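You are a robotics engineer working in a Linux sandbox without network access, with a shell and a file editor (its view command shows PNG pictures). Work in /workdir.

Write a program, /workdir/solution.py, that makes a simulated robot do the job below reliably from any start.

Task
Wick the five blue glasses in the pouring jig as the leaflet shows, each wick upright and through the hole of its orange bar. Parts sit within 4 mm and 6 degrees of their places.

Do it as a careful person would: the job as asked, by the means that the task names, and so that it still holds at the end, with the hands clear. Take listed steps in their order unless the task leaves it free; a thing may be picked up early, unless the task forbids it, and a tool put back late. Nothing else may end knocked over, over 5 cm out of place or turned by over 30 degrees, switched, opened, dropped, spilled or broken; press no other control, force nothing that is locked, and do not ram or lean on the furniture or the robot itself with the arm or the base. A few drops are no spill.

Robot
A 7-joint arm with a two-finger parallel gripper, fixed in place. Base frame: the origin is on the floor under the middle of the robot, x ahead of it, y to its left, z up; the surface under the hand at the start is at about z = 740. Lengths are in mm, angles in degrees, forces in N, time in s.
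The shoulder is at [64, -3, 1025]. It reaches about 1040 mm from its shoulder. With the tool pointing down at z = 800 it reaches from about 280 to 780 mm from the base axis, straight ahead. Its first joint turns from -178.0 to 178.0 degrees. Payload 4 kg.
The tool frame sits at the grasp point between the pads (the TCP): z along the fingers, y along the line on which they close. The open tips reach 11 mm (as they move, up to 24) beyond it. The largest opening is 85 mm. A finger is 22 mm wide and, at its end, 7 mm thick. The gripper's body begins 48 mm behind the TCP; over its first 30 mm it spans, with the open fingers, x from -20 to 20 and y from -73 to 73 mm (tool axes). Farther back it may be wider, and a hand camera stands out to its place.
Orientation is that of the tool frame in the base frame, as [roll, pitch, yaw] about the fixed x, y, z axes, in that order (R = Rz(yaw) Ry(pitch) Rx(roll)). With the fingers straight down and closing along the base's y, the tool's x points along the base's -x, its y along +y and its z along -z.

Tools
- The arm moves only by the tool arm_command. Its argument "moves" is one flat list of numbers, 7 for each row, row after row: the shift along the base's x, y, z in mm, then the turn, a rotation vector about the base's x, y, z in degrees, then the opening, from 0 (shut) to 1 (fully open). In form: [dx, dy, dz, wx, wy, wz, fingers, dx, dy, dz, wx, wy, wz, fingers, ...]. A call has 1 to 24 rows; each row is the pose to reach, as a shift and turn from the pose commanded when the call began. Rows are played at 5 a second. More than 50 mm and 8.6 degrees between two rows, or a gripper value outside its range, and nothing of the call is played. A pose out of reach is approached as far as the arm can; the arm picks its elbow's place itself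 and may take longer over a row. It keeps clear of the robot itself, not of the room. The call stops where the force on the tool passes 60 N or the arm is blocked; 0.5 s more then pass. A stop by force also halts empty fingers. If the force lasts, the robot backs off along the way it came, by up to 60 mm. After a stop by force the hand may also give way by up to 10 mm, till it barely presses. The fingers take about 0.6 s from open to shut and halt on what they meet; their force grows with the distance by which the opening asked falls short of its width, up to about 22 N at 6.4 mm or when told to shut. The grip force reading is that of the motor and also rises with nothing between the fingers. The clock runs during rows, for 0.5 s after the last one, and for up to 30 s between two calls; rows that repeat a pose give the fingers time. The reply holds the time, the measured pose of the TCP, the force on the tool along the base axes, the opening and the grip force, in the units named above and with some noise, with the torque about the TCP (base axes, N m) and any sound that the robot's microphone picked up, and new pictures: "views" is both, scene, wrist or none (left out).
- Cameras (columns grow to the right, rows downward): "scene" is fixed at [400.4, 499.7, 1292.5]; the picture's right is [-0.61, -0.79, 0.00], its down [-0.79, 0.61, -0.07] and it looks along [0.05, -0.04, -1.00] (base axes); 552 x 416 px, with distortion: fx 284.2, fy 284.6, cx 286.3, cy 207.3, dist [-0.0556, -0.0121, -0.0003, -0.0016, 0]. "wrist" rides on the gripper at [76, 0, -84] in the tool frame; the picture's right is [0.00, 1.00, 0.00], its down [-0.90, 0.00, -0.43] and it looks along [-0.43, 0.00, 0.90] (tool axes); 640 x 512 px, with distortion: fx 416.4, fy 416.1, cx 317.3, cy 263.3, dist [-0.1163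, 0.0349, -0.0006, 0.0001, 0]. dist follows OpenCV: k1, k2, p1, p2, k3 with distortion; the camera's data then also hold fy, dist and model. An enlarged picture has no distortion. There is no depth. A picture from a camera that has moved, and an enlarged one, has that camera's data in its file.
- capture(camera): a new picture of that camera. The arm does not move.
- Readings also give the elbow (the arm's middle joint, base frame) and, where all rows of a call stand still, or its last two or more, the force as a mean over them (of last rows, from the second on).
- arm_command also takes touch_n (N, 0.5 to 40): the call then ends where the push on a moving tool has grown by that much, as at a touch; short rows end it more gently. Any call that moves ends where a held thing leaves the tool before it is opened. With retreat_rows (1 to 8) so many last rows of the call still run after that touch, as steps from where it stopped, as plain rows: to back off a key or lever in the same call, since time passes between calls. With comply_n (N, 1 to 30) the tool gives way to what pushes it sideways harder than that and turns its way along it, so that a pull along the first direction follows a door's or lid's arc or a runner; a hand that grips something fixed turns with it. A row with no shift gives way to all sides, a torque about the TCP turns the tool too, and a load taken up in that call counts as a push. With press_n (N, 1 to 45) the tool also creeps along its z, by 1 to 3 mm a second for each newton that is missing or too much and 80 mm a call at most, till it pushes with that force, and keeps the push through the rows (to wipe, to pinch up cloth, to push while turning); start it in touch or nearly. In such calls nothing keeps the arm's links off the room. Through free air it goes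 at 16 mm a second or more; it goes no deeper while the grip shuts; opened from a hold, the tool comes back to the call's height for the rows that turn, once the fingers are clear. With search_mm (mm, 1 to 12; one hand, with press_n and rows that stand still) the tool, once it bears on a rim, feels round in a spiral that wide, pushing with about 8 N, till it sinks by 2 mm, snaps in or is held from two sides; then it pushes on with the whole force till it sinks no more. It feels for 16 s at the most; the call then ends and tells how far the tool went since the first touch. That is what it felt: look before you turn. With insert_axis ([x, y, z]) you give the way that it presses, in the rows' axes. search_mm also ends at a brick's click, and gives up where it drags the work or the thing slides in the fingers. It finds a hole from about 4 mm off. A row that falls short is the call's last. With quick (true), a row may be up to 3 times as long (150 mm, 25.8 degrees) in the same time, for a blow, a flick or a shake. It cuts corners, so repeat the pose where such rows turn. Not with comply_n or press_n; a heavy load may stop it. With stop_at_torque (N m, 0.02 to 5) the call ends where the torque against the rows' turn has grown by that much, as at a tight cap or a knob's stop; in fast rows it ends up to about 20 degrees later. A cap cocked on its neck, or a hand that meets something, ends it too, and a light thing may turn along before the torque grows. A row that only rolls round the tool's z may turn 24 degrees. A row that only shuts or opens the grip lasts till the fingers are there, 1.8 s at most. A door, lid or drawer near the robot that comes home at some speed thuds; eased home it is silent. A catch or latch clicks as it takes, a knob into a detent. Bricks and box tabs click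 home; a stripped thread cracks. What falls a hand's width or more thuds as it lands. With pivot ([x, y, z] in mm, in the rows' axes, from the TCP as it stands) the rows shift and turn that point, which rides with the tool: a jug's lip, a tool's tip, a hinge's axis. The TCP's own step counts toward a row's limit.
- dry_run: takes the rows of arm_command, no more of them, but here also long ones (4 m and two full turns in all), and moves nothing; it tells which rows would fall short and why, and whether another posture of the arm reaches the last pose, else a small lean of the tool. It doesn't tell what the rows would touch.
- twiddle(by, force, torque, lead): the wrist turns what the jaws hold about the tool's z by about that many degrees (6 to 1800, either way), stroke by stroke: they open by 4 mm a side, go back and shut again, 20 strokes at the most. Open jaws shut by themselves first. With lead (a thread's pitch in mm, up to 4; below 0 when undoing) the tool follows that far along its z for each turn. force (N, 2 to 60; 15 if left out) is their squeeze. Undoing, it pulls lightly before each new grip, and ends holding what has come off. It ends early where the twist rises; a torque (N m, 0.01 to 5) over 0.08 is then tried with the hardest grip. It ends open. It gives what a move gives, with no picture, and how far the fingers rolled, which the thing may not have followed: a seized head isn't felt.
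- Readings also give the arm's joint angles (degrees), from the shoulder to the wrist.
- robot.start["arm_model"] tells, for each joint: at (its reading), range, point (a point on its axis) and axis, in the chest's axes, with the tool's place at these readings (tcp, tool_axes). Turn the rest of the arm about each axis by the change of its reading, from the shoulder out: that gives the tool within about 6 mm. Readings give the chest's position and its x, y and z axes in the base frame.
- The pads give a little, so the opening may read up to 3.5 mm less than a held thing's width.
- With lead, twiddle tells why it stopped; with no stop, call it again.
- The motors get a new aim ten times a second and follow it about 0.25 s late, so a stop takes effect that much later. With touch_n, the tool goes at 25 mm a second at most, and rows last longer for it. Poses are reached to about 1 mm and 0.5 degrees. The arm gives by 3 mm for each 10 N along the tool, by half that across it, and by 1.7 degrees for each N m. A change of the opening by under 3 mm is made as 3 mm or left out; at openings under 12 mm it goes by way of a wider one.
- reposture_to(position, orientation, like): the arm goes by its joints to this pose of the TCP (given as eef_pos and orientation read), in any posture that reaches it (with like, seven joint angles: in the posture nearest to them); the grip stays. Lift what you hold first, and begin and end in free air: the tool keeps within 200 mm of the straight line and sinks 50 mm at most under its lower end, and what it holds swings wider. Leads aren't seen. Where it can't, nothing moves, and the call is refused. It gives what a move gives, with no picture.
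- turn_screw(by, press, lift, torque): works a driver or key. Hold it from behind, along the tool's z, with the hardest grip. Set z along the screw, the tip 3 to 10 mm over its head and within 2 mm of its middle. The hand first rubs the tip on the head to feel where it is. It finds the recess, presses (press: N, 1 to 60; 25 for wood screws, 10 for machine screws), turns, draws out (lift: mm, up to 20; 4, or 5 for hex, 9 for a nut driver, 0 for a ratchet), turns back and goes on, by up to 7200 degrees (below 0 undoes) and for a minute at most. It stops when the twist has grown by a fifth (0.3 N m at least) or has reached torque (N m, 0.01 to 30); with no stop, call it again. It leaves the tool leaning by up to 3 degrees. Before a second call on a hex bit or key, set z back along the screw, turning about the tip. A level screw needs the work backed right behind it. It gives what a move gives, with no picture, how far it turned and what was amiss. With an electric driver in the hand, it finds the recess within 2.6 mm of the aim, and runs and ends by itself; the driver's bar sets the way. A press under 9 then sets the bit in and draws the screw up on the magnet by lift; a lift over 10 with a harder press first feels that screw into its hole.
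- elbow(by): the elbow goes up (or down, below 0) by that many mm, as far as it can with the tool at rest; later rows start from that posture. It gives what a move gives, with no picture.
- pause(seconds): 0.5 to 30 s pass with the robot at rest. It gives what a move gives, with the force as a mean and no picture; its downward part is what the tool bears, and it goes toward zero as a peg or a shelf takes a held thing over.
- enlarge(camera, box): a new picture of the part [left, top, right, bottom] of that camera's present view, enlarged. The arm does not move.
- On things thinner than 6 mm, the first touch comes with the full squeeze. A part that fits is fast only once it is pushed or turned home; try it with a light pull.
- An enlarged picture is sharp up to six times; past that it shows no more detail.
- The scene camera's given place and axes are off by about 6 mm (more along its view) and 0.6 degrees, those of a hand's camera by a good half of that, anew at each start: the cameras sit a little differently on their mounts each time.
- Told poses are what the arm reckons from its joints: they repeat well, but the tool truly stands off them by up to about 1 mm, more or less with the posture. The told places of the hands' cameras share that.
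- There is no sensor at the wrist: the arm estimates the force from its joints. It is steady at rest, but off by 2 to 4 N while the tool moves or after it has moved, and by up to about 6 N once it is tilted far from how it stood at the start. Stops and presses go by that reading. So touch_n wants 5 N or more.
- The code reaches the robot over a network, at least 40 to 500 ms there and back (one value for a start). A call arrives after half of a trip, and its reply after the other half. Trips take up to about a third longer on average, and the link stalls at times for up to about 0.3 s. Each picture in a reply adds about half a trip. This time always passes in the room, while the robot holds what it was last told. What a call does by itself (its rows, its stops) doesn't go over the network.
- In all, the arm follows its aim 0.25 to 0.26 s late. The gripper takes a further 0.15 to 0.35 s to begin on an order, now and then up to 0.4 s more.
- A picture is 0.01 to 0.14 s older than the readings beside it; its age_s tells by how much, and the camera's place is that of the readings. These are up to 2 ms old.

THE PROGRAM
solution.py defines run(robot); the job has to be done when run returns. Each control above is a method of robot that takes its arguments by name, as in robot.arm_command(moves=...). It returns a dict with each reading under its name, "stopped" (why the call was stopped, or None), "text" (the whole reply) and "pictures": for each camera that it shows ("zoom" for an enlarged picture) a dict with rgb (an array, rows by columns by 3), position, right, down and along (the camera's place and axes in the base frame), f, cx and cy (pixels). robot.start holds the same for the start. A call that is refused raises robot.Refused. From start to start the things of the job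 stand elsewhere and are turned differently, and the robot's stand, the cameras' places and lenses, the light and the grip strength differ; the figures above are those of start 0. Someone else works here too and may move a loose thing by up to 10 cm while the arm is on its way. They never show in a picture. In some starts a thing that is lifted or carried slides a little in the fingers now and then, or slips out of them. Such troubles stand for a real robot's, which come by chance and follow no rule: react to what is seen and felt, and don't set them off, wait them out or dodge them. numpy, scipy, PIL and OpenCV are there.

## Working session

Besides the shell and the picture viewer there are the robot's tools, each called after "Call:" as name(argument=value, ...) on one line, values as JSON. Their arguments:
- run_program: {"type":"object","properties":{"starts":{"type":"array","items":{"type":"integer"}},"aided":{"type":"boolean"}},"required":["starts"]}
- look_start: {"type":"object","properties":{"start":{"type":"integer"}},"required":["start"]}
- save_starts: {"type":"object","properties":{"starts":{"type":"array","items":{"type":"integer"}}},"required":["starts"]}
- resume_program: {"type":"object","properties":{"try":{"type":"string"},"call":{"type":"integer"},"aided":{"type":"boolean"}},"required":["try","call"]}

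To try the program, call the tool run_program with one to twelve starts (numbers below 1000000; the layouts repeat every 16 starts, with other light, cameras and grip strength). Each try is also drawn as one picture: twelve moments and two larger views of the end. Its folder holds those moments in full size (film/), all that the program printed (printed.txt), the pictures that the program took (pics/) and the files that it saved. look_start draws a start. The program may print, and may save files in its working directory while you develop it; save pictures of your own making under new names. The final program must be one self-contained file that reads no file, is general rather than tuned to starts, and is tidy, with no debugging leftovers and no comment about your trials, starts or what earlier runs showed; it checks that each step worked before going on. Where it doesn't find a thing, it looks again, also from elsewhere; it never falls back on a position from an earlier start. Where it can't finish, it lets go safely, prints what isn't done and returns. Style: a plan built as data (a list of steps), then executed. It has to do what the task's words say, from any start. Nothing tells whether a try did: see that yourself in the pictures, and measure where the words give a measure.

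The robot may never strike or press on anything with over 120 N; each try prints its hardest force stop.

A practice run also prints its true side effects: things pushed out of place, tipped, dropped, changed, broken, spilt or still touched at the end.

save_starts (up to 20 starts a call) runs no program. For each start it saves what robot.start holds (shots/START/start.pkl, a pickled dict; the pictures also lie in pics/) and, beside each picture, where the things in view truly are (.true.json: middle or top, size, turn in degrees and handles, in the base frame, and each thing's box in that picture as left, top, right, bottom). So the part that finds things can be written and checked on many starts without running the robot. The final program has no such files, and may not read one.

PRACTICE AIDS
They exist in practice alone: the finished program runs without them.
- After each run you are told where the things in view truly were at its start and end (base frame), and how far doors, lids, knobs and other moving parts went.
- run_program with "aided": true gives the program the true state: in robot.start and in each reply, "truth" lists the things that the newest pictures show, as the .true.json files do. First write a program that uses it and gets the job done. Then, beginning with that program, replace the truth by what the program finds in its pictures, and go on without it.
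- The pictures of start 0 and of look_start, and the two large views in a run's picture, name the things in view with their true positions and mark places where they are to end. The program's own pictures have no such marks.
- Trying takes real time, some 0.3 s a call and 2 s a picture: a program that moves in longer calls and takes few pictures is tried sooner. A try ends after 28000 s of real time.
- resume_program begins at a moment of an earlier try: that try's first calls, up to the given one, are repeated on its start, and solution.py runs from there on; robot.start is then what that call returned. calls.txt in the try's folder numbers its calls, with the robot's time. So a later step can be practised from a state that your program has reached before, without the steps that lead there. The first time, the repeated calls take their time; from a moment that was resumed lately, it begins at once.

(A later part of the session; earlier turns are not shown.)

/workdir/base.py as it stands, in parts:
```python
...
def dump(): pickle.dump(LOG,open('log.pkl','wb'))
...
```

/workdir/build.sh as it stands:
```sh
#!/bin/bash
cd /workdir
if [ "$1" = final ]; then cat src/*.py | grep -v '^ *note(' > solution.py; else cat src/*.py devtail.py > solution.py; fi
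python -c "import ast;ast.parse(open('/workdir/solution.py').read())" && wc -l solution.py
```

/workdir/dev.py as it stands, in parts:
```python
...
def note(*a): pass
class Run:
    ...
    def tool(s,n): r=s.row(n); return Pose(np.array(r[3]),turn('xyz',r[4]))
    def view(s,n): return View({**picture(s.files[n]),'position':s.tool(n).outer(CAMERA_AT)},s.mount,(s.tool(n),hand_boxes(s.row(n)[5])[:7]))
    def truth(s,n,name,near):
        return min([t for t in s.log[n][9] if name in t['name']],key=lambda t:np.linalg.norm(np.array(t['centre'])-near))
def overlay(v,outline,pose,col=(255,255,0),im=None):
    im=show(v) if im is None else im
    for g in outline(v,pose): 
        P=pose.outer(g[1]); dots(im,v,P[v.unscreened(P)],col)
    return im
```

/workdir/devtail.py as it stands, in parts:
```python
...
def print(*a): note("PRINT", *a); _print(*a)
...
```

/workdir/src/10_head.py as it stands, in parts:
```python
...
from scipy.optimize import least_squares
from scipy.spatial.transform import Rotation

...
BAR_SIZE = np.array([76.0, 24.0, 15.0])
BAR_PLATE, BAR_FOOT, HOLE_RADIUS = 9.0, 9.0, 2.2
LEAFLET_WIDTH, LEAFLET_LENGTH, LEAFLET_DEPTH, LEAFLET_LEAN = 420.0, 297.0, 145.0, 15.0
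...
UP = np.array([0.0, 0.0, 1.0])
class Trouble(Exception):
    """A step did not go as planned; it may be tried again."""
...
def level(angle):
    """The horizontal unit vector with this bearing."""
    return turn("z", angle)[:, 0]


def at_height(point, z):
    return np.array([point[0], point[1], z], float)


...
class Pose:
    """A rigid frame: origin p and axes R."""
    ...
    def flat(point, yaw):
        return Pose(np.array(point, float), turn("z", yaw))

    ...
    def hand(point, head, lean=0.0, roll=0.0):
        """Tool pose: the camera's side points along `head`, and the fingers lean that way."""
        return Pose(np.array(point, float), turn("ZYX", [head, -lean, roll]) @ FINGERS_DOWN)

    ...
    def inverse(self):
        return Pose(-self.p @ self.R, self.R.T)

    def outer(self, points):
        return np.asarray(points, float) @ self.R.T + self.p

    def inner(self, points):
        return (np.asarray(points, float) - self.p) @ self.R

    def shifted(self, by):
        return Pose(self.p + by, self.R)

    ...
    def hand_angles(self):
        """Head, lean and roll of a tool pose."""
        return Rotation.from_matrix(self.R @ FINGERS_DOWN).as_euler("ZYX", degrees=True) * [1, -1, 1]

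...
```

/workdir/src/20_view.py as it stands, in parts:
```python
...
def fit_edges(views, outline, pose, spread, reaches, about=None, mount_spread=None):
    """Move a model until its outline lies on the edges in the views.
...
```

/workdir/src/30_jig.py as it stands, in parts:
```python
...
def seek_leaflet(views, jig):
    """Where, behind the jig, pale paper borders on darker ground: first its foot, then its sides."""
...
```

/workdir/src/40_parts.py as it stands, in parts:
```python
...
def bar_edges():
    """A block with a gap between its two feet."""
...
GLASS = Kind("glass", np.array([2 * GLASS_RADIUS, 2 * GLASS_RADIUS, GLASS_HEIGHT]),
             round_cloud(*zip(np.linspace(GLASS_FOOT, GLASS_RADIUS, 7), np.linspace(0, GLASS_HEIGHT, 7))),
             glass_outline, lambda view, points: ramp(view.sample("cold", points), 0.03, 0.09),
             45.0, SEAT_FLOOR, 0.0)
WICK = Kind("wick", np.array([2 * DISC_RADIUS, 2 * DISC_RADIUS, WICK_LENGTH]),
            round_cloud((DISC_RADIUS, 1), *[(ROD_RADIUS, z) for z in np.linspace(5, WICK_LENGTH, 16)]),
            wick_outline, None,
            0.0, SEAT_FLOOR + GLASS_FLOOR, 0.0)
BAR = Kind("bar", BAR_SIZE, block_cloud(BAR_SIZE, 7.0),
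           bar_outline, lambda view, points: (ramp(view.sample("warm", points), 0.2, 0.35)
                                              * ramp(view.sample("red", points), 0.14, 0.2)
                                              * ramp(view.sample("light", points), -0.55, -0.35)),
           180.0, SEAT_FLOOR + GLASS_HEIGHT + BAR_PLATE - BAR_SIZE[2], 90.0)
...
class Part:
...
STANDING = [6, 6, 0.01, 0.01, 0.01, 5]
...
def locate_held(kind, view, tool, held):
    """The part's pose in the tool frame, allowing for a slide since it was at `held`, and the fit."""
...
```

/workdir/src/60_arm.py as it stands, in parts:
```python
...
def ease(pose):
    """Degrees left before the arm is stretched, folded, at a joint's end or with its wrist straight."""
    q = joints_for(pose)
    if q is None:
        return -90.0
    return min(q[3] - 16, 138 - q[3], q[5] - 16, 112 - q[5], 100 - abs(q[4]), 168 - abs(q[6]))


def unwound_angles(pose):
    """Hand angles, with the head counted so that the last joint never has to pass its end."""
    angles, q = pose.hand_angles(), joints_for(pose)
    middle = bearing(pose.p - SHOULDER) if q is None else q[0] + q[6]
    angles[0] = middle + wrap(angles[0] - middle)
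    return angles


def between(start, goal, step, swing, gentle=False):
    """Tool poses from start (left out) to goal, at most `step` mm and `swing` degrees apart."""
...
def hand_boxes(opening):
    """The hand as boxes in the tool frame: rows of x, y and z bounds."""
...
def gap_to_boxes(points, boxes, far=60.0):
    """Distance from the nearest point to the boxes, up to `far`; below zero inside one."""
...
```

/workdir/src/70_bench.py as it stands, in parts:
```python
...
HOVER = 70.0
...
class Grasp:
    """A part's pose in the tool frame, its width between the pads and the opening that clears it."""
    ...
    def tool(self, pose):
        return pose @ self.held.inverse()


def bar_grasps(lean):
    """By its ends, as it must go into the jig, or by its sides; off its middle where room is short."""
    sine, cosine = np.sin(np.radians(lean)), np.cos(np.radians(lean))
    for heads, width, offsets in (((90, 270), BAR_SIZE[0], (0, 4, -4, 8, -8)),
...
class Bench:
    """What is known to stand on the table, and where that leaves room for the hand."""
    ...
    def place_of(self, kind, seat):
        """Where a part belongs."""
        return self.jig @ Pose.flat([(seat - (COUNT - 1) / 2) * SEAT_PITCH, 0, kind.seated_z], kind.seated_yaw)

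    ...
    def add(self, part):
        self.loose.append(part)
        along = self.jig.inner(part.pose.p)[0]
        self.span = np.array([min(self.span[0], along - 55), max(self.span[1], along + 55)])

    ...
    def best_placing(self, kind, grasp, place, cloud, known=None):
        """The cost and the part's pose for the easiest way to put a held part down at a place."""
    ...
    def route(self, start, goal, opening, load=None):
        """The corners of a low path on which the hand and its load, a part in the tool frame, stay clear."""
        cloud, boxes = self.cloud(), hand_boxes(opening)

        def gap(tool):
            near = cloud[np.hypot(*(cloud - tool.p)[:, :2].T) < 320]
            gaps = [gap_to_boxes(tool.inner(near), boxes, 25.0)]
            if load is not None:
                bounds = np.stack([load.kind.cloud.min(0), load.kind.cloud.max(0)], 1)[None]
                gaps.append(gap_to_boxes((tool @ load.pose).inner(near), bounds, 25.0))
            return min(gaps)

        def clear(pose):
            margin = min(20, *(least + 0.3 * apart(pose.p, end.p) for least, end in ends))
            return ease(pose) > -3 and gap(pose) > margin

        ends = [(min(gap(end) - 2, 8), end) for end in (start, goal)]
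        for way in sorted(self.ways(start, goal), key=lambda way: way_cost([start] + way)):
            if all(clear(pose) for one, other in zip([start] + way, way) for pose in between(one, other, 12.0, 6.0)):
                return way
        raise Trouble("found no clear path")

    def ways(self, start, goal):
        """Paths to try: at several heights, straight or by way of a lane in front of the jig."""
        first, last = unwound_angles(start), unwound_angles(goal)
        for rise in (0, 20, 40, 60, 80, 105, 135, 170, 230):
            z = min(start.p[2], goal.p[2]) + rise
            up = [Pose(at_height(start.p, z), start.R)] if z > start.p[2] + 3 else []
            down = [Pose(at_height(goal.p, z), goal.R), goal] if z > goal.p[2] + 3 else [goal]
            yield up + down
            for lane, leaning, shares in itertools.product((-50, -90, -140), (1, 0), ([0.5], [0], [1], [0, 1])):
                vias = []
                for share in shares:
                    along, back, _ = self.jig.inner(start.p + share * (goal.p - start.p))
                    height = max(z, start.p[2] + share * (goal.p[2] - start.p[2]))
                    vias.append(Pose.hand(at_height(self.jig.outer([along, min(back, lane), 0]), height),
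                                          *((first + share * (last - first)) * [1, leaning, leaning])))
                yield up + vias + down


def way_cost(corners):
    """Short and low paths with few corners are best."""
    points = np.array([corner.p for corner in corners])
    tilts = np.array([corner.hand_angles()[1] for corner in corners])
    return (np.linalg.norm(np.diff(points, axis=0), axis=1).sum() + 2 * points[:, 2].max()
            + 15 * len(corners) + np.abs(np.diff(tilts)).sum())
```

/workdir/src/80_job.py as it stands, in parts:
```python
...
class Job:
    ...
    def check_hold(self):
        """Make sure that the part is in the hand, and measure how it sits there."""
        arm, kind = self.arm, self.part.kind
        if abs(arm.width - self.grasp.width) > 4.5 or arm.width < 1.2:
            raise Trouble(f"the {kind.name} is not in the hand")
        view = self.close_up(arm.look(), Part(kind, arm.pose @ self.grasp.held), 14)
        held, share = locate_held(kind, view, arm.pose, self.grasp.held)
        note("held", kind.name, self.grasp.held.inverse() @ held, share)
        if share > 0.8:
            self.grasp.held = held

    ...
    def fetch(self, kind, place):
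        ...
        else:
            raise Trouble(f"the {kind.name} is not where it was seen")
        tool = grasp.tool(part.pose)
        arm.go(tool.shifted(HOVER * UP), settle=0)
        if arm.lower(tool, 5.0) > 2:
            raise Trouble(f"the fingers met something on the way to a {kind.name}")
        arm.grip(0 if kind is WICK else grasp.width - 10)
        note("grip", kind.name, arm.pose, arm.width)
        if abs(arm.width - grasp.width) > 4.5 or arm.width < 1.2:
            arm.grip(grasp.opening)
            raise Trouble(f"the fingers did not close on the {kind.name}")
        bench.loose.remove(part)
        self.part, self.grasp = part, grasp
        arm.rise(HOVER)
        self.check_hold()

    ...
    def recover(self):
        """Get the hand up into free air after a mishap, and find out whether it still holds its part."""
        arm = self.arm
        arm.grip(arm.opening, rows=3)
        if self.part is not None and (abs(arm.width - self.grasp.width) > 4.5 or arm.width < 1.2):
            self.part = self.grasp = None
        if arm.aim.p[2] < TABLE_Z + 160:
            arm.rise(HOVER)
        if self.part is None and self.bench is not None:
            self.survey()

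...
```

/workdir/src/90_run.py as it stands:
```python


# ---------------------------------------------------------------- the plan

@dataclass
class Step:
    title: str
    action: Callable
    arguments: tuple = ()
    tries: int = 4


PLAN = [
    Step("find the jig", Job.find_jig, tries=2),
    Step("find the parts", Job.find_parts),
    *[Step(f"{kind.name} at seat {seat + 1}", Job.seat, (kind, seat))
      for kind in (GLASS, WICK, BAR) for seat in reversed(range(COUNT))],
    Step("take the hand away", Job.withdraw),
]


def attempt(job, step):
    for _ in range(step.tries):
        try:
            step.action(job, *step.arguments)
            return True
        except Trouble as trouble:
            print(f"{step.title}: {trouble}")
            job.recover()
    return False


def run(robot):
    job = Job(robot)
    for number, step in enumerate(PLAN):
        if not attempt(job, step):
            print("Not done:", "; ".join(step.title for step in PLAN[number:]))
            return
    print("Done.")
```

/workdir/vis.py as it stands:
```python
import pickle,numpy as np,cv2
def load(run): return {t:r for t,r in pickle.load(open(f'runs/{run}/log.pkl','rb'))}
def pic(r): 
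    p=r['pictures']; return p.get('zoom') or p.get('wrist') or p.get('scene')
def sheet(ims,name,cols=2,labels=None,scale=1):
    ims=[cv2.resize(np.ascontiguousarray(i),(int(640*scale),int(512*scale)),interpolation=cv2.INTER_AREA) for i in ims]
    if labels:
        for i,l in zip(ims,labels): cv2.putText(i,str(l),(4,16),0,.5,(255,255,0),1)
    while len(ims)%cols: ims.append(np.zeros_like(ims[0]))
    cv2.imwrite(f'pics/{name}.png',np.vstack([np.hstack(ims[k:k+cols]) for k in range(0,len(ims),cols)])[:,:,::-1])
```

View /workdir/runs/011_start5/film.png

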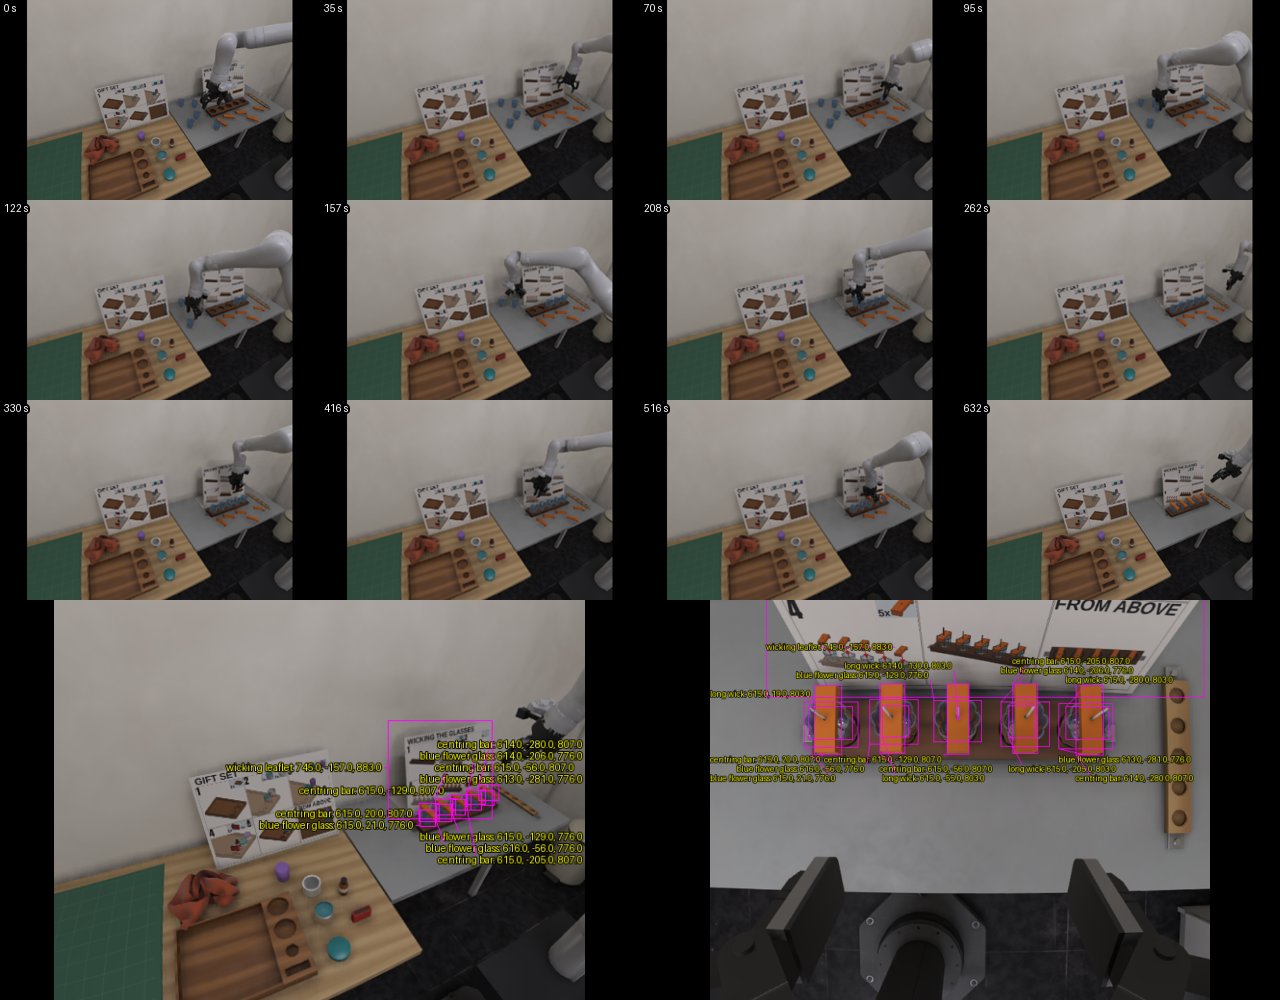

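```bash
cd /workdir && cut -c1-170 runs/011_start2/notes.txt | grep -v "sight"
```

```text
#13 t40 mount [-1.864, -2.233, -1.979, -0.005, 0.149, -0.26, -0.004] [492.0 378.0 740.0|0.0 0.0 -45.0]
#19 t62 grip glass [168.1 504.8 792.0|180.0 0.0 -45.5] 49.30
#22 t65 held glass [-0.5 0.5 0.0|0.9 0.5 0.5] 0.95
#26 t74 held glass [-0.0 0.4 -0.2|0.0 -0.0 0.3] 0.94
#29 t83 put glass [598.3 272.0 745.9|0.3 -0.2 180.0] -0.30
#34 t91 inspect glass [-0.9 0.4 0.0|-0.0 0.0 45.1] 0.99 [0.0 0.0 7.0|0.0 0.0 0.0] 0.00
#40 t106 grip glass [289.7 524.1 791.9|179.6 -0.2 138.2] 49.60
#43 t109 held glass [0.2 -0.5 -0.1|-0.5 -0.2 0.3] 0.99
#46 t114 held glass [0.0 -0.8 -0.4|-0.9 -0.0 -0.2] 0.94
#49 t124 put glass [544.9 324.5 745.6|-0.0 -0.3 45.0] -0.56
#54 t132 inspect glass [-1.1 -0.7 0.0|-0.0 0.0 45.1] 0.98 [0.0 0.0 7.0|0.0 0.0 0.0] 0.00
#61 t149 grip glass [339.0 653.2 792.2|-179.8 -10.4 110.1] 49.30
#64 t152 held glass [0.2 -1.5 -0.8|-0.9 0.1 -0.4] 0.98
#67 t158 held glass [0.1 -0.4 -0.2|-0.6 -0.3 -0.0] 0.92
#70 t168 put glass [491.7 378.3 745.5|0.0 -0.0 45.0] -0.71
#75 t176 inspect glass [-1.9 0.0 0.0|-0.0 -0.0 45.0] 0.99 [0.0 0.0 7.0|0.0 0.0 0.0] 0.00
#81 t190 grip glass [244.2 687.9 792.3|-179.9 -10.4 76.4] 48.40
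#84 t193 held glass [-1.4 -1.0 -0.6|-0.9 1.4 -0.4] 0.96
#88 t201 held glass [1.0 0.0 0.1|-0.2 -0.8 0.6] 0.94
#91 t210 put glass [439.4 430.3 746.0|0.2 -0.3 -89.8] -0.25
#96 t218 inspect glass [1.9 -0.0 0.0|0.0 -0.0 45.0] 0.98 [0.0 0.0 7.0|0.0 0.0 0.0] 0.00
#102 t234 grip glass [313.0 752.9 792.4|-179.9 30.2 -77.2] 49.30
#105 t236 held glass [-0.6 -0.5 0.2|-1.0 -0.3 -1.5] 0.86
#109 t247 held glass [0.5 -0.2 0.3|-0.1 -0.2 0.2] 0.87
#112 t257 put glass [386.5 484.3 747.2|0.2 -0.0 -135.2] 0.96
#117 t265 inspect glass [0.2 0.4 0.0|-0.0 -0.0 45.8] 0.99 [0.0 0.0 7.0|0.0 0.0 0.0] 0.00
#123 t281 grip wick [622.9 84.6 829.5|-179.9 -0.1 59.7] 2.50
#126 t284 held wick [1.5 0.8 2.1|0.5 -0.7 -0.0] 0.72
#129 t291 held wick [1.1 0.8 1.1|0.0 -0.2 -0.0] 0.97
#132 t301 put wick [598.3 271.5 753.9|-0.1 -0.2 29.8] 0.72
#137 t310 inspect wick [0.5 -0.2 0.0|-0.0 -0.0 45.0] 0.97 [2.1 -0.2 0.0|0.0 1.7 0.0] 0.93
#143 t325 grip wick [652.9 114.4 829.9|-179.8 -0.1 45.0] 2.50
#146 t328 held wick [0.6 0.4 0.6|-0.0 -0.1 -0.0] 0.97
#150 t336 held wick [0.3 -0.0 0.4|-0.2 0.0 -0.0] 0.97
#153 t345 put wick [545.0 325.6 754.0|0.2 0.2 -44.8] 0.80
#158 t354 inspect wick [-1.1 -0.1 0.0|0.0 0.0 45.0] 0.97 [-2.1 -0.1 0.0|0.0 -1.7 -0.0] 1.00
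#164 t369 grip wick [682.2 143.9 829.7|179.7 -0.2 44.7] 2.50
#167 t372 held wick [1.0 0.2 0.9|-0.2 0.1 0.0] 0.95
#171 t381 held wick [0.5 0.1 0.4|0.0 -0.3 -0.0] 0.95
#174 t390 put wick [491.7 377.7 754.2|0.0 -0.2 -60.0] 0.99
#179 t398 inspect wick [-0.4 -0.5 0.0|0.0 0.0 45.0] 0.97 [-1.7 -0.5 0.0|-0.0 -1.5 0.0] 1.00
#185 t413 grip wick [713.3 173.9 829.5|-179.9 -9.9 29.9] 2.50
#188 t416 held wick [0.4 -0.4 1.1|-0.3 0.7 -0.0] 0.97
#192 t426 held wick [-0.4 0.3 -0.4|0.3 -0.3 0.0] 0.97
#195 t435 put wick [439.7 430.3 753.0|-0.0 0.3 119.7] -0.15
#200 t442 inspect wick [1.0 -0.0 0.0|-0.0 -0.0 45.0] 0.95 [1.8 0.0 0.0|0.0 1.5 0.0] 1.00
#206 t458 grip wick [742.0 203.9 830.3|179.9 9.7 166.6] 2.50
#209 t460 held wick [2.5 -1.2 -3.9|-2.2 -2.9 0.1] 0.70
#213 t471 held wick [-0.0 0.1 0.4|-0.0 -0.2 0.0] 0.97
#216 t481 put wick [386.0 484.2 753.6|0.0 0.0 -0.0] 0.41
#221 t489 inspect wick [0.6 0.4 0.0|-0.0 -0.0 45.0] 0.93 [2.2 0.4 0.0|-0.0 1.8 -0.0] 0.96
#227 t505 grip bar [518.0 180.2 757.4|179.7 -0.2 159.9] 75.90
#230 t508 held bar [0.0 -1.1 -1.4|3.4 0.4 -0.2] 0.99
#233 t514 held bar [0.0 -0.1 -0.2|-0.5 -0.4 0.6] 0.95
#236 t524 put bar [597.9 271.7 799.0|0.0 -0.3 44.9] -1.16
#241 t532 inspect bar [-0.0 1.0 -0.0|-0.0 0.0 -0.5] 0.96 [-0.1 -1.9 -47.0|-0.1 1.5 -90.0] 0.93
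#247 t548 grip bar [283.3 420.5 756.9|-179.8 -0.2 43.9] 75.90
#250 t551 held bar [-0.3 -0.3 -0.5|-2.8 0.2 -0.3] 0.98
#254 t560 held bar [-0.0 0.1 -0.4|-0.2 0.2 0.3] 0.99
#257 t569 put bar [544.9 324.8 799.1|-0.2 -0.1 45.0] -1.13
#262 t577 inspect bar [-0.0 -0.9 -0.0|0.0 -0.0 0.0] 0.96 [-0.0 2.0 -47.0|0.1 -1.6 -90.0] 0.93
#268 t592 grip bar [558.2 45.7 758.7|-180.0 -9.9 -125.2] 75.90
#271 t595 held bar [0.1 0.5 -1.0|3.4 0.1 -0.1] 1.00
#276 t609 held bar [-0.0 -0.1 0.1|-0.4 -0.1 -0.0] 0.79
#279 t620 put bar [491.6 378.1 798.8|0.0 -0.0 44.8] -1.37
#284 t628 inspect bar [0.0 1.0 -0.0|-0.0 -0.0 -0.2] 0.97 [0.4 -1.5 -47.0|0.1 1.3 -90.0] 0.89
#290 t643 grip bar [434.1 288.0 760.3|-179.7 30.0 172.6] 75.90
#293 t646 held bar [0.3 -0.5 0.0|2.4 -0.5 0.6] 0.85
#297 t654 held bar [0.1 0.2 0.1|0.1 -0.1 0.3] 0.94
#300 t664 put bar [439.3 431.7 799.8|-0.1 -0.1 45.2] -0.41
#305 t672 inspect bar [0.3 0.8 -0.0|-0.0 0.0 -0.5] 0.96 [0.1 -1.7 -47.0|-0.3 1.4 -90.0] 0.93
#312 t694 grip bar [728.9 248.7 756.9|-179.4 0.1 -59.1] 75.90
#315 t697 held bar [-0.2 1.3 -0.5|-3.7 0.7 0.1] 0.98
#315 t697 PRINT bar at seat 1: found no clear path
#317 t703 PRINT bar at seat 1: found no clear path
#319 t707 PRINT bar at seat 1: found no clear path
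#321 t711 PRINT bar at seat 1: found no clear path
#323 t715 PRINT Not done: bar at seat 1; take the hand away
#323 t715 real time 589.34 cpu 47.23
```

```bash
cd /workdir && ls -la --time-style=full-iso runs/011_start*/ | grep -E "notes|solution|film.png"; cat > t19.py <<'E'
from dev import *
r=Run('011_start2')
print(r.truth(229,'bar',[518,180,820])); print(r.truth(292,'bar',[434,288,820]))
T=r.log[max(k for k in r.files)][9]
jig=Pose.flat([492,378,740],-45)
lf=[t for k in r.files for t in r.log[k][9] if 'leaflet' in t['name']][0]; print(lf)
views=[r.view(k) for k in sorted(r.files)[:5]]
leaf,sc=seek_leaflet(views,jig); print(jig.inverse()@leaf,sc)
b=Bench(jig,leaf); b.rack=Pose.flat([682.5,145,740],45)
for k in (GLASS,WICK,BAR):
    for s in range(5):
        if (k,s)!=(BAR,0): b.seated[k,s]=Part(k,b.place_of(k,s))
b.span=np.array([-450,350.])
start=r.tool(313); bar=r.truth(315,'bar',[724,257,820]); print(bar)
held=start.inverse()@Pose.flat(np.array(bar['centre'])-[0,0,7.5],bar['turn']+90 if 'turn' in bar else 211)
g=Grasp(held,76,85)
cost,place=b.best_placing(BAR,g,b.place_of(BAR,0),b.cloud()); goal=g.tool(place).shifted(HOVER*UP)
print(cost,unwound_angles(start),unwound_angles(goal),ease(start),ease(goal),jig.inner(start.p),jig.inner(goal.p))
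pickle.dump((b.jig,b.leaflet,start,goal,held),open('nopath.pkl','wb'))
cloud,boxes=b.cloud(),hand_boxes(85); bounds=np.stack([BAR.cloud.min(0),BAR.cloud.max(0)],1)[None]
def gaps(t): return round(gap_to_boxes(t.inner(cloud),boxes,25),1),round(gap_to_boxes((t@held).inner(cloud),bounds,25),1),round(ease(t),1)
print(gaps(start),gaps(goal))
for z in range(0,100,10): print(z,gaps(start.shifted(z*UP)),gaps(goal.shifted(z*UP)))
E
python t19.py
```

```text
-rw-r--r--  1 agent agent 1146472 1970-01-01 00:00:00.000000000 +0000 film.png
-rw-r--r--  1 agent agent    5887 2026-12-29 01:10:07.320327917 +0000 notes.txt
-rw-r--r--  1 agent agent   58664 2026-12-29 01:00:17.027969537 +0000 solution.py
-rw-r--r--  1 agent agent 1115173 1970-01-01 00:00:00.000000000 +0000 film.png
-rw-r--r--  1 agent agent    6051 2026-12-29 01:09:16.533400161 +0000 notes.txt
-rw-r--r--  1 agent agent   58664 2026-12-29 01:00:17.026276726 +0000 solution.py
{'name': 'centring bar', 'centre': [519.0, 181.0, 817.0], 'size': [24.0, 76.0, 15.0], 'yaw': -20.0, 'tilt': 0, 'foot_top_z': [810.0, 825.0]}
{'name': 'centring bar', 'centre': [437.0, 288.0, 817.0], 'size': [24.0, 76.0, 15.0], 'yaw': 173.0, 'tilt': 0, 'foot_top_z': [810.0, 825.0]}
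{'name': 'wicking leaflet', 'centre': [594.0, 493.0, 883.0], 'size': [420.0, 145.0, 287.0], 'yaw': -47.0, 'tilt': 0, 'foot_top_z': [740.0, 1027.0]}
Pose(p=array([-11.49,  83.45,   0.  ]), R=array([[ 1.  ,  0.04,  0.  ],
       [-0.04,  1.  ,  0.  ],
       [ 0.  ,  0.  ,  1.  ]])) 0.9700469028802565
{'name': 'centring bar', 'centre': [724.0, 257.0, 818.0], 'size': [24.0, 76.0, 15.0], 'yaw': 121.0, 'tilt': 0, 'foot_top_z': [810.0, 825.0]}
3.154510950630775 [-59.1  -0.1   0.5] [134.9  -0.1   0.5] 7.915691212722805 44.7780389653325 [258.66  76.08  87.2 ] [-159.36    0.14  146.9 ]
(13.7, 25, np.float64(7.9)) (25, 17.0, np.float64(44.8))
0 (13.7, 25, np.float64(7.9)) (25, 17.0, np.float64(44.8))
10 (15.7, 25, np.float64(6.6)) (25, 25, np.float64(43.4))
20 (17.8, 25, np.float64(5.2)) (25, 25, np.float64(42.0))
30 (20.0, 25, np.float64(3.5)) (25, 25, np.float64(40.5))
40 (22.4, 25, np.float64(1.5)) (25, 25, np.float64(39.1))
50 (24.7, 25, np.float64(-1.0)) (25, 25, np.float64(37.6))
60 (25, 25, np.float64(-4.1)) (25, 25, np.float64(36.1))
70 (25, 25, np.float64(-8.6)) (25, 25, np.float64(34.5))
80 (25, 25, -90.0) (25, 25, np.float64(33.0))
90 (25, 25, -90.0) (25, 25, np.float64(31.4))
```

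```bash
cd /workdir && cat > t20.py <<'E'
from dev import *
r=Run('011_start2')
def tp(r,n,name,near,dy=0):
    t=r.truth(n,name,near); return Pose.flat(np.array(t['centre'])-[0,0,t['size'][2]/2],t['yaw']+dy)
ims=[]
for n,near in ((230,[518,180,817]),(224,[518,180,747]),(241,[597,272,807]),(293,[437,288,817])):
    v=r.view(n); p=tp(r,n,'bar',near,90)
    f,sh=fit_edges([v],bar_outline,p,STANDING,[2.5,1.2]); print(n,f.p-p.p,sh)
    ims.append(overlay(v,bar_outline,f,(0,255,255)))
sheet(ims,'a',2)
E
python t20.py
```

```text
230 [-0.44  0.14 -0.  ] 0.9607843137254902
224 [-0.02 -0.45 -0.  ] 1.0
241 [ 0.4   0.39 -0.  ] 0.9553571428571429
293 [ 0.6   0.03 -0.  ] 0.8118811881188119
```

View /workdir/pics/a.png

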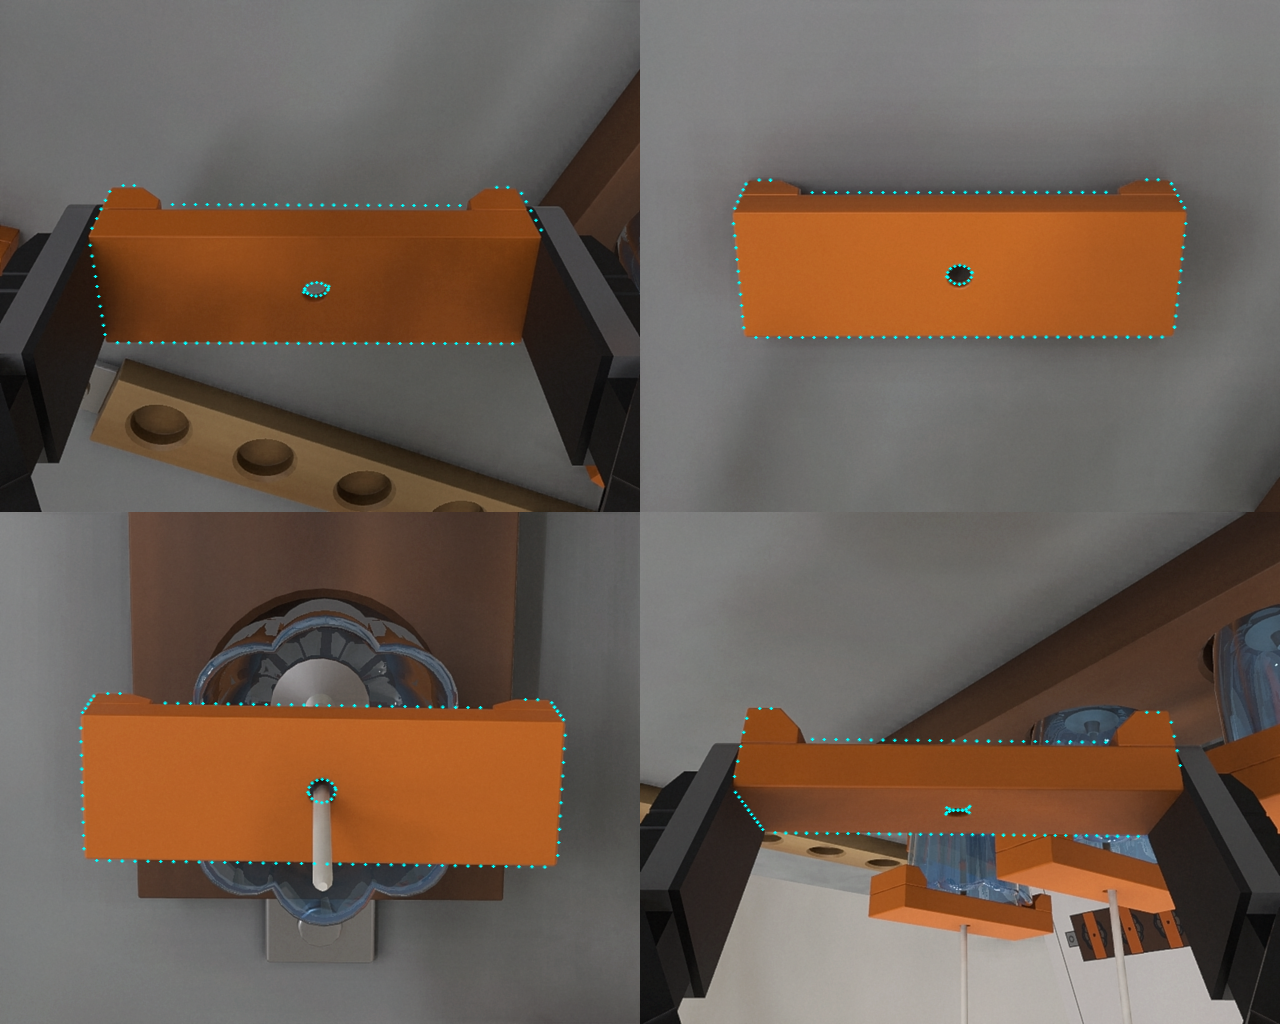

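```bash
cd /workdir && cat > t20.py <<'E'
import dev
from dev import *
data=[]
for name in ('011_start2','011_start5'):
    r=Run(name)
    for l in open(r.d+'/notes.txt'):
        if 'held bar' in l:
            n=int(l.split()[0][1:]); tool=r.tool(n); t=r.truth(n,'bar',tool.p)
            data.append((r.view(n),tool,Pose.flat(np.array(t['centre'])-[0,0,7.5],t['yaw']+90),t['tilt']))
print([d[3] for d in data])
for plate in (9,8.3,8,7.6):
  for foot in (9,):
    dev.BAR_PLATE=plate; dev.BAR_FOOT=foot; dev.BAR_EDGES=dev.bar_edges()
    out=[]
    for v,tool,p,tl in data[::2]:
        h,sh=locate_held(BAR,v,tool,tool.inverse()@p); q=tool@h
        hd=level(tool.hand_angles()[0])
        out.append((tool.hand_angles()[1],(q.p-p.p)@hd,(q.outer([0,0,15])-p.outer([0,0,15]))@hd,(q.p-p.p)[2],np.degrees(q.R[:,2]@hd),sh))
    print(plate,foot); print(np.array(out).T)
E
python t20.py
```

```text
[0, 4, 0, 3, 0, 3, 0, 3, 0, 0, 3, 0, 4, 0, 0, 0, 4, 0, 4]
9 9
[[  0.2    0.2   10.   -30.    -0.1   -3.2   -3.6   20.2   -3.7    6.2 ]
 [ -0.14  -0.08  -0.07  -0.46   0.05  -0.74  -0.31   0.5   -0.77  -0.76]
 [ -1.1   -0.78  -0.93  -1.11  -0.88  -0.71  -0.24   0.39  -0.75  -0.62]
 [ -0.82  -0.79  -1.28   0.2   -0.68  -1.39  -0.96  -1.79  -0.87  -1.58]
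 [ -3.68  -2.66  -3.3   -2.49  -3.56   0.12   0.3   -0.42   0.06   0.54]
 [  0.99   0.97   1.     0.86   0.97   0.99   0.94   0.99   1.     1.  ]]
8.3 9
[[  0.2    0.2   10.   -30.    -0.1   -3.2   -3.6   20.2   -3.7    6.2 ]
 [ -0.41  -0.22  -0.25  -0.65  -0.25  -0.87  -0.57   0.62  -1.02  -0.68]
 [ -0.76  -0.31  -0.45  -0.81  -0.57  -0.25   0.13   0.52  -0.39  -0.03]
 [ -1.02  -0.85  -1.22  -0.11  -0.94  -1.43  -1.11  -1.56  -1.02  -1.22]
 [ -1.34  -0.36  -0.79  -0.63  -1.24   2.34   2.67  -0.38   2.4    2.5 ]
 [  1.     1.     1.     0.85   0.99   1.     0.94   0.99   1.     1.  ]]
8 9
[[  0.2    0.2   10.   -30.    -0.1   -3.2   -3.6   20.2   -3.7    6.2 ]
 [ -0.41  -0.36  -0.31  -0.7   -0.15  -0.91  -0.61   0.65  -1.08  -0.7 ]
 [ -0.55  -0.21  -0.3   -0.67  -0.31  -0.09   0.29   0.59  -0.24   0.14]
 [ -0.99  -0.97  -1.19  -0.21  -0.84  -1.43  -1.1   -1.47  -1.04  -1.15]
 [ -0.53   0.56   0.04   0.1   -0.6    3.16   3.46  -0.26   3.2    3.2 ]
 [  1.     1.     1.     0.84   1.     1.     0.94   0.99   1.     1.  ]]
7.6 9
[[  0.2    0.2   10.   -30.    -0.1   -3.2   -3.6   20.2   -3.7    6.2 ]
 [ -0.37  -0.33  -0.35  -0.71  -0.33  -0.96  -0.67   0.69  -1.13  -0.71]
 [ -0.27   0.05  -0.1   -0.45  -0.17   0.12   0.5    0.67  -0.03   0.34]
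 [ -0.92  -0.89  -1.11  -0.32  -0.97  -1.43  -1.1   -1.37  -1.03  -1.06]
 [  0.38   1.47   0.94   1.01   0.59   4.14   4.46  -0.05   4.2    4.01]
 [  1.     1.     1.     0.84   1.     1.     0.94   0.99   1.     1.  ]]
```

```bash
cd /workdir && python - <<'E'
def sub(p,a,b):
    s=open(p).read(); assert s.count(a)==1,(p,a,s.count(a)); open(p,'w').write(s.replace(a,b))
sub('src/10_head.py',"= 9.0, 9.0, 2.2","= 8.0, 9.0, 2.2")
sub('src/10_head.py',"from scipy.spatial","from scipy.sparse.csgraph import dijkstra\nfrom scipy.spatial")
s=open('src/70_bench.py').read()
i=s.index("        ends = [(min(gap(end)")
s=s[:i]+'''        ends = [(min(gap(end) - 2, 8), end) for end in (start, goal)]
        way = cheapest_way([start, goal] + list(self.stopovers(start, goal)), clear)
        if way is None:
            raise Trouble("found no clear path")
        return way

    def stopovers(self, start, goal):
        """Corners for a path: straight above its ends, and in the lanes in front of the jig."""
        first, last = unwound_angles(start), unwound_angles(goal)
        heights = min(start.p[2], goal.p[2]) + np.array([0, 20, 40, 60, 80, 105, 135, 170, 230])
        for end in (start, goal):
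            yield from (Pose(at_height(end.p, z), end.R) for z in heights if z > end.p[2] + 3)
        for share, lane, z in itertools.product((0, 0.5, 1), (-45, -85, -135), heights[::2]):
            along, back, _ = self.jig.inner(start.p + share * (goal.p - start.p))
            point = at_height(self.jig.outer([along, min(back, lane), 0]), z)
            for turned, leaning in itertools.product((0, 0.5, 1), (1, 0)):
                yield Pose.hand(point, *((first + turned * (last - first)) * [1, leaning, leaning]))


def cheapest_way(stops, clear):
    """A short and low way from the first stop to the second by way of others, with every pose clear."""
    points, angles = np.array([stop.p for stop in stops]), np.array([unwound_angles(stop) for stop in stops])
    height = (points[:, 2] - points[:2, 2].min()) / 150
    costs = (np.linalg.norm(points - points[:, None], axis=2) * (1 + height + height[:, None])
             + np.linalg.norm(angles - angles[:, None], axis=2) + 40)
    checked = set()

    def passable(one, other):
        if (other, other) not in checked and not clear(stops[other]):
            costs[:, other] = np.inf
            return False
        checked.add((other, other))
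        if (one, other) not in checked:
            poses = between(stops[one], stops[other], 12.0, 6.0)
            if not all(map(clear, poses[3::6] + poses)):
                costs[one, other] = np.inf
                return False
        checked.add((one, other))
        return True

    while clear(stops[1]):
        totals, previous = dijkstra(costs, indices=0, return_predecessors=True)
        if not np.isfinite(totals[1]):
            return None
        way = [1]
        while way[0] != 0:
            way.insert(0, previous[way[0]])
        if all(map(passable, way, way[1:])):
            return [stops[k] for k in way[1:]]
    return None
'''
open('src/70_bench.py','w').write(s)
E
cat >> t19.py <<'E'
import time; t=time.time(); way=b.route(start,goal,66,Part(BAR,held)); print(time.time()-t)
for w in way: print(jig.inner(w.p),unwound_angles(w))
E
python t19.py | tail -5; cat t11.py
```

```text
2.140155076980591
[258.66 -85.    87.2 ] [37.9 -0.1  0.5]
[-159.36  -85.     87.2 ] [37.9 -0.1  0.5]
[-159.36  -45.    167.2 ] [37.9 -0.1  0.5]
[-159.36    0.14  145.9 ] [134.9  -0.1   0.5]
from dev import *
import time,sys
for s,V,jig,T in surveyed():
    t0=time.time(); job=Job.__new__(Job); job.bench=b=Bench(jig,seek_leaflet(V,jig)[0]); job.take_stock([V[1],V[2],V[0]])
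    print('start',s,[len(b.parts(k)) for k in (GLASS,WICK,BAR)],b.span,round(time.time()-t0,1))
    hand=Job.overlook(jig,0,-40)
    for kind in (GLASS,WICK,BAR):
        o=[]
        for seat in reversed(range(5)):
            place=b.place_of(kind,seat); t0=time.time()
            part,g=b.best_grasp([p for p in b.loose if p.kind is kind],place,hand)
            if part is None: o.append('NONE'); continue
            tool=g.tool(part.pose); c0=b.strain(tool,g.opening,b.cloud(part)); w0=b.route(hand,tool.shifted(HOVER*UP),g.opening); b.loose.remove(part)
            c,pl=b.best_placing(kind,g,place,b.cloud()); a=tool.hand_angles(); a2=g.tool(pl).hand_angles()
            if np.isfinite(c) and g.fits_jig:
                hand=g.tool(pl).shifted(HOVER*UP); w=b.route(tool.shifted(HOVER*UP),hand,g.opening,Part(kind,g.held)); top=max(q.p[2] for q in w)-tool.p[2]
                o.append('l%d h%d>%d c%.1f/%.1f up%d n%d'%(round(a[1]),wrap(a[0]-jig.yaw),wrap(a2[0]-jig.yaw),c0,c,top,len(w)))
            else: o.append('PARK l%d w%d c%.1f %s'%(round(a[1]),g.width,c0,b.free_spot(kind,g) is not None))
            b.seated[kind,seat]=Part(kind,place)
        print('  ',kind.name,' | '.join(o),round(time.time()-t0,1))
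```

```bash
cd /workdir && sed -i 's/job.take_stock(\[V\[1\],V\[2\],V\[0\]\])/job.take_stock([V[1],V[2],V[0]])/' t11.py && time python t11.py 2>&1 | cut -c1-200
```

```text
start 0 [5, 5, 5] [-475.33  439.16] 5.0
   glass l0 h96>-60 c2.1/2.1 up76 n1 | l0 h62>30 c1.9/2.1 up76 n2 | l0 h25>0 c1.8/2.1 up76 n1 | l-10 h-21>164 c2.3/2.1 up76 n2 | l-20 h-100>14 c2.6/2.3 up76 n2 0.4
   wick l0 h93>30 c1.9/3.6 up90 n2 | l0 h90>30 c1.8/3.5 up90 n3 | l0 h94>30 c2.0/3.5 up110 n2 | l0 h91>-30 c2.5/3.5 up110 n2 | l10 h22>15 c2.4/3.6 up110 n2 1.3
   bar l-10 h27>-179 c2.5/3.7 up150 n3 | l0 h156>-180 c2.4/3.4 up150 n2 | l0 h-170>-180 c2.0/3.4 up150 n2 | l0 h130>0 c4.5/3.4 up150 n3 | l10 h73>0 c8.4/2.7 up150 n2 1.3
start 1 [5, 5, 5] [-416.93  354.53] 5.3
   glass l0 h94>-75 c2.4/2.2 up76 n1 | l0 h-52>-45 c2.7/2.4 up76 n1 | l10 h-30>-179 c2.3/2.2 up76 n1 | l0 h-176>-180 c2.0/2.2 up76 n1 | l0 h4>15 c2.3/2.2 up76 n1 0.4
   wick l10 h85>0 c2.6/3.6 up90 n2 | l10 h79>-15 c2.9/3.6 up90 n3 | l10 h70>149 c3.6/3.6 up90 n3 | l-20 h-157>164 c4.4/3.5 up90 n3 | l-30 h-97>-14 c2.7/3.5 up90 n3 0.9
   bar l-20 h-11>179 c2.1/6.4 up150 n2 | l0 h147>-180 c2.3/3.4 up150 n4 | l0 h91>0 c4.4/3.4 up150 n3 | l0 h-89>-180 c5.3/3.4 up150 n2 | l10 h67>-179 c6.6/2.7 up150 n2 1.7
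start 3 [5, 5, 5] [-483.4   355.29] 5.3
   glass l0 h94>29 c2.8/2.3 up76 n1 | l0 h32>-30 c2.2/2.1 up76 n1 | l0 h1>0 c2.3/2.0 up90 n2 | l0 h38>-15 c2.2/2.1 up76 n1 | l0 h-15>-30 c2.7/2.1 up76 n2 0.4
   wick l0 h-86>89 c3.1/4.0 up90 n2 | l10 h81>0 c2.8/3.5 up90 n3 | l10 h68>0 c3.6/3.6 up110 n2 | l-20 h-99>-179 c3.1/3.5 up90 n3 | l-30 h-157>-15 c2.1/3.5 up110 n2 1.1
   bar l0 h63>0 c2.0/3.7 up150 n3 | l0 h53>0 c2.9/3.4 up150 n2 | l0 h21>0 c3.1/3.3 up150 n2 | l0 h-35>0 c3.8/3.4 up150 n4 | PARK l40 w24 c5.0 True 1.2
start 5 [5, 5, 5] [-433.2   355.13] 5.0
   glass l0 h94>-45 c2.6/2.0 up76 n1 | l0 h-9>-45 c1.9/2.4 up76 n1 | l0 h5>0 c2.2/2.4 up76 n1 | l-10 h-174>0 c3.3/2.4 up76 n2 | l-20 h-54>179 c2.8/2.4 up76 n3 0.5
   wick l0 h92>30 c2.6/3.6 up90 n2 | l0 h87>30 c2.8/3.5 up90 n3 | l0 h91>30 c3.3/3.5 up110 n2 | l10 h75>-179 c2.9/3.6 up90 n3 | l-20 h-91>0 c2.7/3.5 up90 n3 0.8
   bar l0 h42>0 c2.1/3.4 up150 n2 | l-10 h35>0 c2.8/3.0 up150 n2 | l20 h12>0 c3.9/2.8 up150 n2 | l0 h57>0 c4.9/3.4 up150 n2 | l10 h66>0 c8.9/2.9 up150 n2 1.4
start 8 [5, 5, 5] [-415.61  401.93] 5.1
   glass l0 h73>-60 c2.4/2.3 up76 n1 | l0 h-10>-45 c1.9/2.5 up76 n1 | l0 h-21>-45 c2.9/2.4 up76 n1 | l0 h-12>-45 c2.7/2.6 up76 n1 | l10 h83>45 c2.4/2.7 up76 n2 0.4
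   wick l0 h84>30 c2.0/4.0 up90 n2 | l0 h81>30 c2.5/3.7 up90 n3 | l10 h79>15 c2.1/3.6 up110 n2 | l10 h68>15 c3.2/3.6 up90 n3 | l-30 h-84>-14 c2.0/3.5 up90 n4 0.9
   bar l0 h109>0 c2.5/3.8 up150 n2 | l0 h51>0 c4.1/3.8 up150 n2 | l0 h-27>0 c7.9/4.0 up150 n2 | l10 h57>179 c10.6/4.3 up130 n2 | PARK l40 w24 c3.1 True 0.9
start 9 [5, 5, 5] [-441.33  354.97] 5.0
   glass l10 h-18>59 c2.2/2.2 up76 n1 | l0 h61>0 c2.0/2.2 up76 n2 | l0 h-5>0 c2.8/2.0 up76 n1 | l0 h11>0 c2.0/2.1 up76 n1 | l0 h-4>0 c1.9/2.1 up76 n1 0.3
   wick l10 h74>59 c2.9/3.7 up90 n2 | l10 h68>15 c3.9/3.6 up110 n2 | l-20 h-97>-179 c3.4/3.5 up110 n2 | l-30 h-157>-30 c3.2/3.5 up90 n3 | l-30 h-114>-179 c3.0/3.5 up90 n3 0.5
   bar l20 h-171>0 c2.1/2.5 up150 n3 | l0 h-10>0 c2.5/3.5 up150 n2 | l0 h11>0 c3.6/3.4 up150 n2 | l-20 h-71>-179 c3.8/2.5 up150 n3 | PARK l0 w24 c5.6 True 0.9
start 13 [5, 5, 5] [-447.62  355.36] 5.1
   glass l0 h83>60 c2.2/2.8 up76 n1 | l0 h38>-30 c2.1/2.3 up76 n1 | l0 h5>-30 c2.2/2.1 up76 n1 | l0 h-22>-15 c2.5/2.0 up76 n2 | l-30 h-50>-150 c2.3/2.5 up76 n3 0.3
   wick l10 h78>59 c2.6/3.7 up90 n2 | l10 h81>119 c2.8/3.6 up90 n3 | l10 h81>134 c3.9/3.6 up90 n3 | l-30 h-159>-165 c3.2/3.5 up110 n2 | l-30 h-144>-15 c2.3/3.5 up90 n4 1.3
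   bar l20 h11>0 c2.2/2.6 up150 n3 | l0 h-5>0 c3.0/3.6 up150 n2 | l0 h-44>0 c2.5/3.4 up150 n2 | l20 h2>0 c1.9/2.5 up150 n2 | PARK l10 w24 c3.9 True 1.0
start 15 [5, 5, 5] [-471.2   355.45] 5.2
   glass l0 h86>-44 c2.7/2.3 up90 n2 | l0 h-3>-44 c2.1/2.4 up90 n2 | l0 h5>-44 c2.8/2.4 up76 n1 | l0 h16>-44 c2.3/2.5 up76 n2 | l0 h-30>-29 c2.4/3.4 up76 n2 0.7
   wick l0 h-86>150 c3.1/4.0 up90 n2 | l10 h83>0 c2.8/3.5 up90 n3 | l10 h72>0 c3.4/3.6 up110 n2 | l-20 h-99>-179 c3.0/3.5 up90 n3 | l-30 h-157>-15 c2.1/3.5 up110 n2 1.2
   bar l0 h5>0 c2.8/3.7 up150 n3 | l0 h10>0 c3.1/3.4 up150 n2 | l0 h14>0 c2.0/3.4 up150 n2 | l0 h-41>0 c2.1/3.7 up150 n2 | l-20 h-9>0 c7.2/3.9 up150 n2 1.5
real	3m10.248s
user	3m9.420s
sys	0m0.980s
```

```bash
cd /workdir && python - <<'E'
def sub(p,a,b):
    s=open(p).read(); assert s.count(a)==1,(p,a,s.count(a)); open(p,'w').write(s.replace(a,b))
sub('src/80_job.py','note("held", kind.name, self.grasp.held.inverse() @ held, share)','note("held", kind.name, self.grasp.held.inverse() @ held, share, arm.pose @ held, arm.width)')
sub('src/80_job.py','''        if abs(arm.width - self.grasp.width) > 4.5 or arm.width < 1.2:
            raise Trouble(f"the {kind.name} is not in the hand")''','''        if not self.grasp.matches(arm.width):
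            raise Trouble(f"the {kind.name} is not in the hand")''')
sub('src/80_job.py',"if abs(arm.width - grasp.width) > 4.5 or arm.width < 1.2:","if not grasp.matches(arm.width):")
sub('src/80_job.py',"(abs(arm.width - self.grasp.width) > 4.5 or arm.width < 1.2)","not self.grasp.matches(arm.width)")
sub('src/70_bench.py','''        return pose @ self.held.inverse()
''','''        return pose @ self.held.inverse()

    def matches(self, width):
        """Whether the fingers stand as they would with the part between them."""
        return abs(width - self.width) < 4.5 and width > 1.2
''')
sub('src/90_run.py','''    for _ in range(step.tries):
        try:
            step.action(job, *step.arguments)
            return True
        except Trouble as trouble:
            print(f"{step.title}: {trouble}")
            job.recover()
''','''    for again in range(step.tries):
        try:
            if again:
                job.recover()
            step.action(job, *step.arguments)
            return True
        except (Trouble, job.robot.Refused) as trouble:
            print(f"{step.title}: {trouble}")
''')
E
cat > rep.py <<'E'
"""compact report of a run: odd events only"""
import sys,glob,json,re,numpy as np
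def wrap(a,p): return (a+p/2)%p-p/2
for d in sorted(sum([glob.glob(f'/workdir/runs/{a}*') for a in sys.argv[1:]],[]),key=lambda d:(d.split('_')[0],int(d.split('start')[1].split('_')[0]))):
    print('==',d.split('/')[-1])
    try: log={r[0]:r for r in map(json.loads,open(d+'/truth.log'))}
    except Exception: log={}
    for l in open(d+'/notes.txt'):
        w=l.split(); 
        if len(w)<3 or not l.startswith('#'): print('   ',l.rstrip()[:160]); continue
        n=int(w[0][1:]); P=[np.array(list(map(float,re.split('[ |]',m)))) for m in re.findall(r'\[([-\d. |]+)\]',l)]
        rest=re.sub(r'\[[^]]*\]','',l).split()[4:]
        if w[2]=='held':
            sh=float(rest[0]); e=P[0]; odd=sh<0.8 or abs(e[3:5]).max()>2.2 or (w[3]!='wick' and abs(e[5])>2.5) or abs(e[:3]).max()>2.6
            T=[t for t in (log.get(n,[0]*10)[9] or []) if w[3] in t['name']]; tr=''
            if T and len(P)>1:
                from scipy.spatial.transform import Rotation as R
                h={'glass':30,'wick':50,'bar':7.5}[w[3]]; M=R.from_euler('xyz',P[1][3:],degrees=True).as_matrix(); c=P[1][:3]+h*M[:,2]
                t=min(T,key=lambda t:np.linalg.norm(t['centre']-c)); err=c-t['centre']; tilt=np.degrees(np.arccos(M[2,2]))
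                dy=wrap(P[1][5]-t['yaw']-90*(w[3]=='bar'),{'glass':45,'wick':1e-3,'bar':180}[w[3]])
                tr=' err %s tilt %.1f/%s dyaw %.1f'%(err.round(1),tilt,t['tilt'],dy); odd|=sh>0.8 and (abs(err[:2]).max()>2 or abs(tilt-t['tilt'])>2 or abs(dy)>2.2)
            if odd: print('  ',w[0],'held',w[3],e,sh,tr)
        elif w[2]=='sight':
            if float(rest[0])<0.8: print('  ',l.rstrip())
        elif w[2]=='put':
            if abs(float(rest[0]))>2: print('  ',l.rstrip())
        elif w[2]=='inspect':
            e=P[0]
            if float(rest[0])<0.85 or np.hypot(*e[:2])>2.5 or (w[3]!='wick' and abs(wrap(e[5],45))>2.5) or (w[3]!='glass' and float(rest[1])<0.8): print('  ',l.rstrip())
        elif w[2] not in('grip','mount'): print('  ',l.rstrip()[:200])
E
./build.sh
```

```text
1335 solution.py
```

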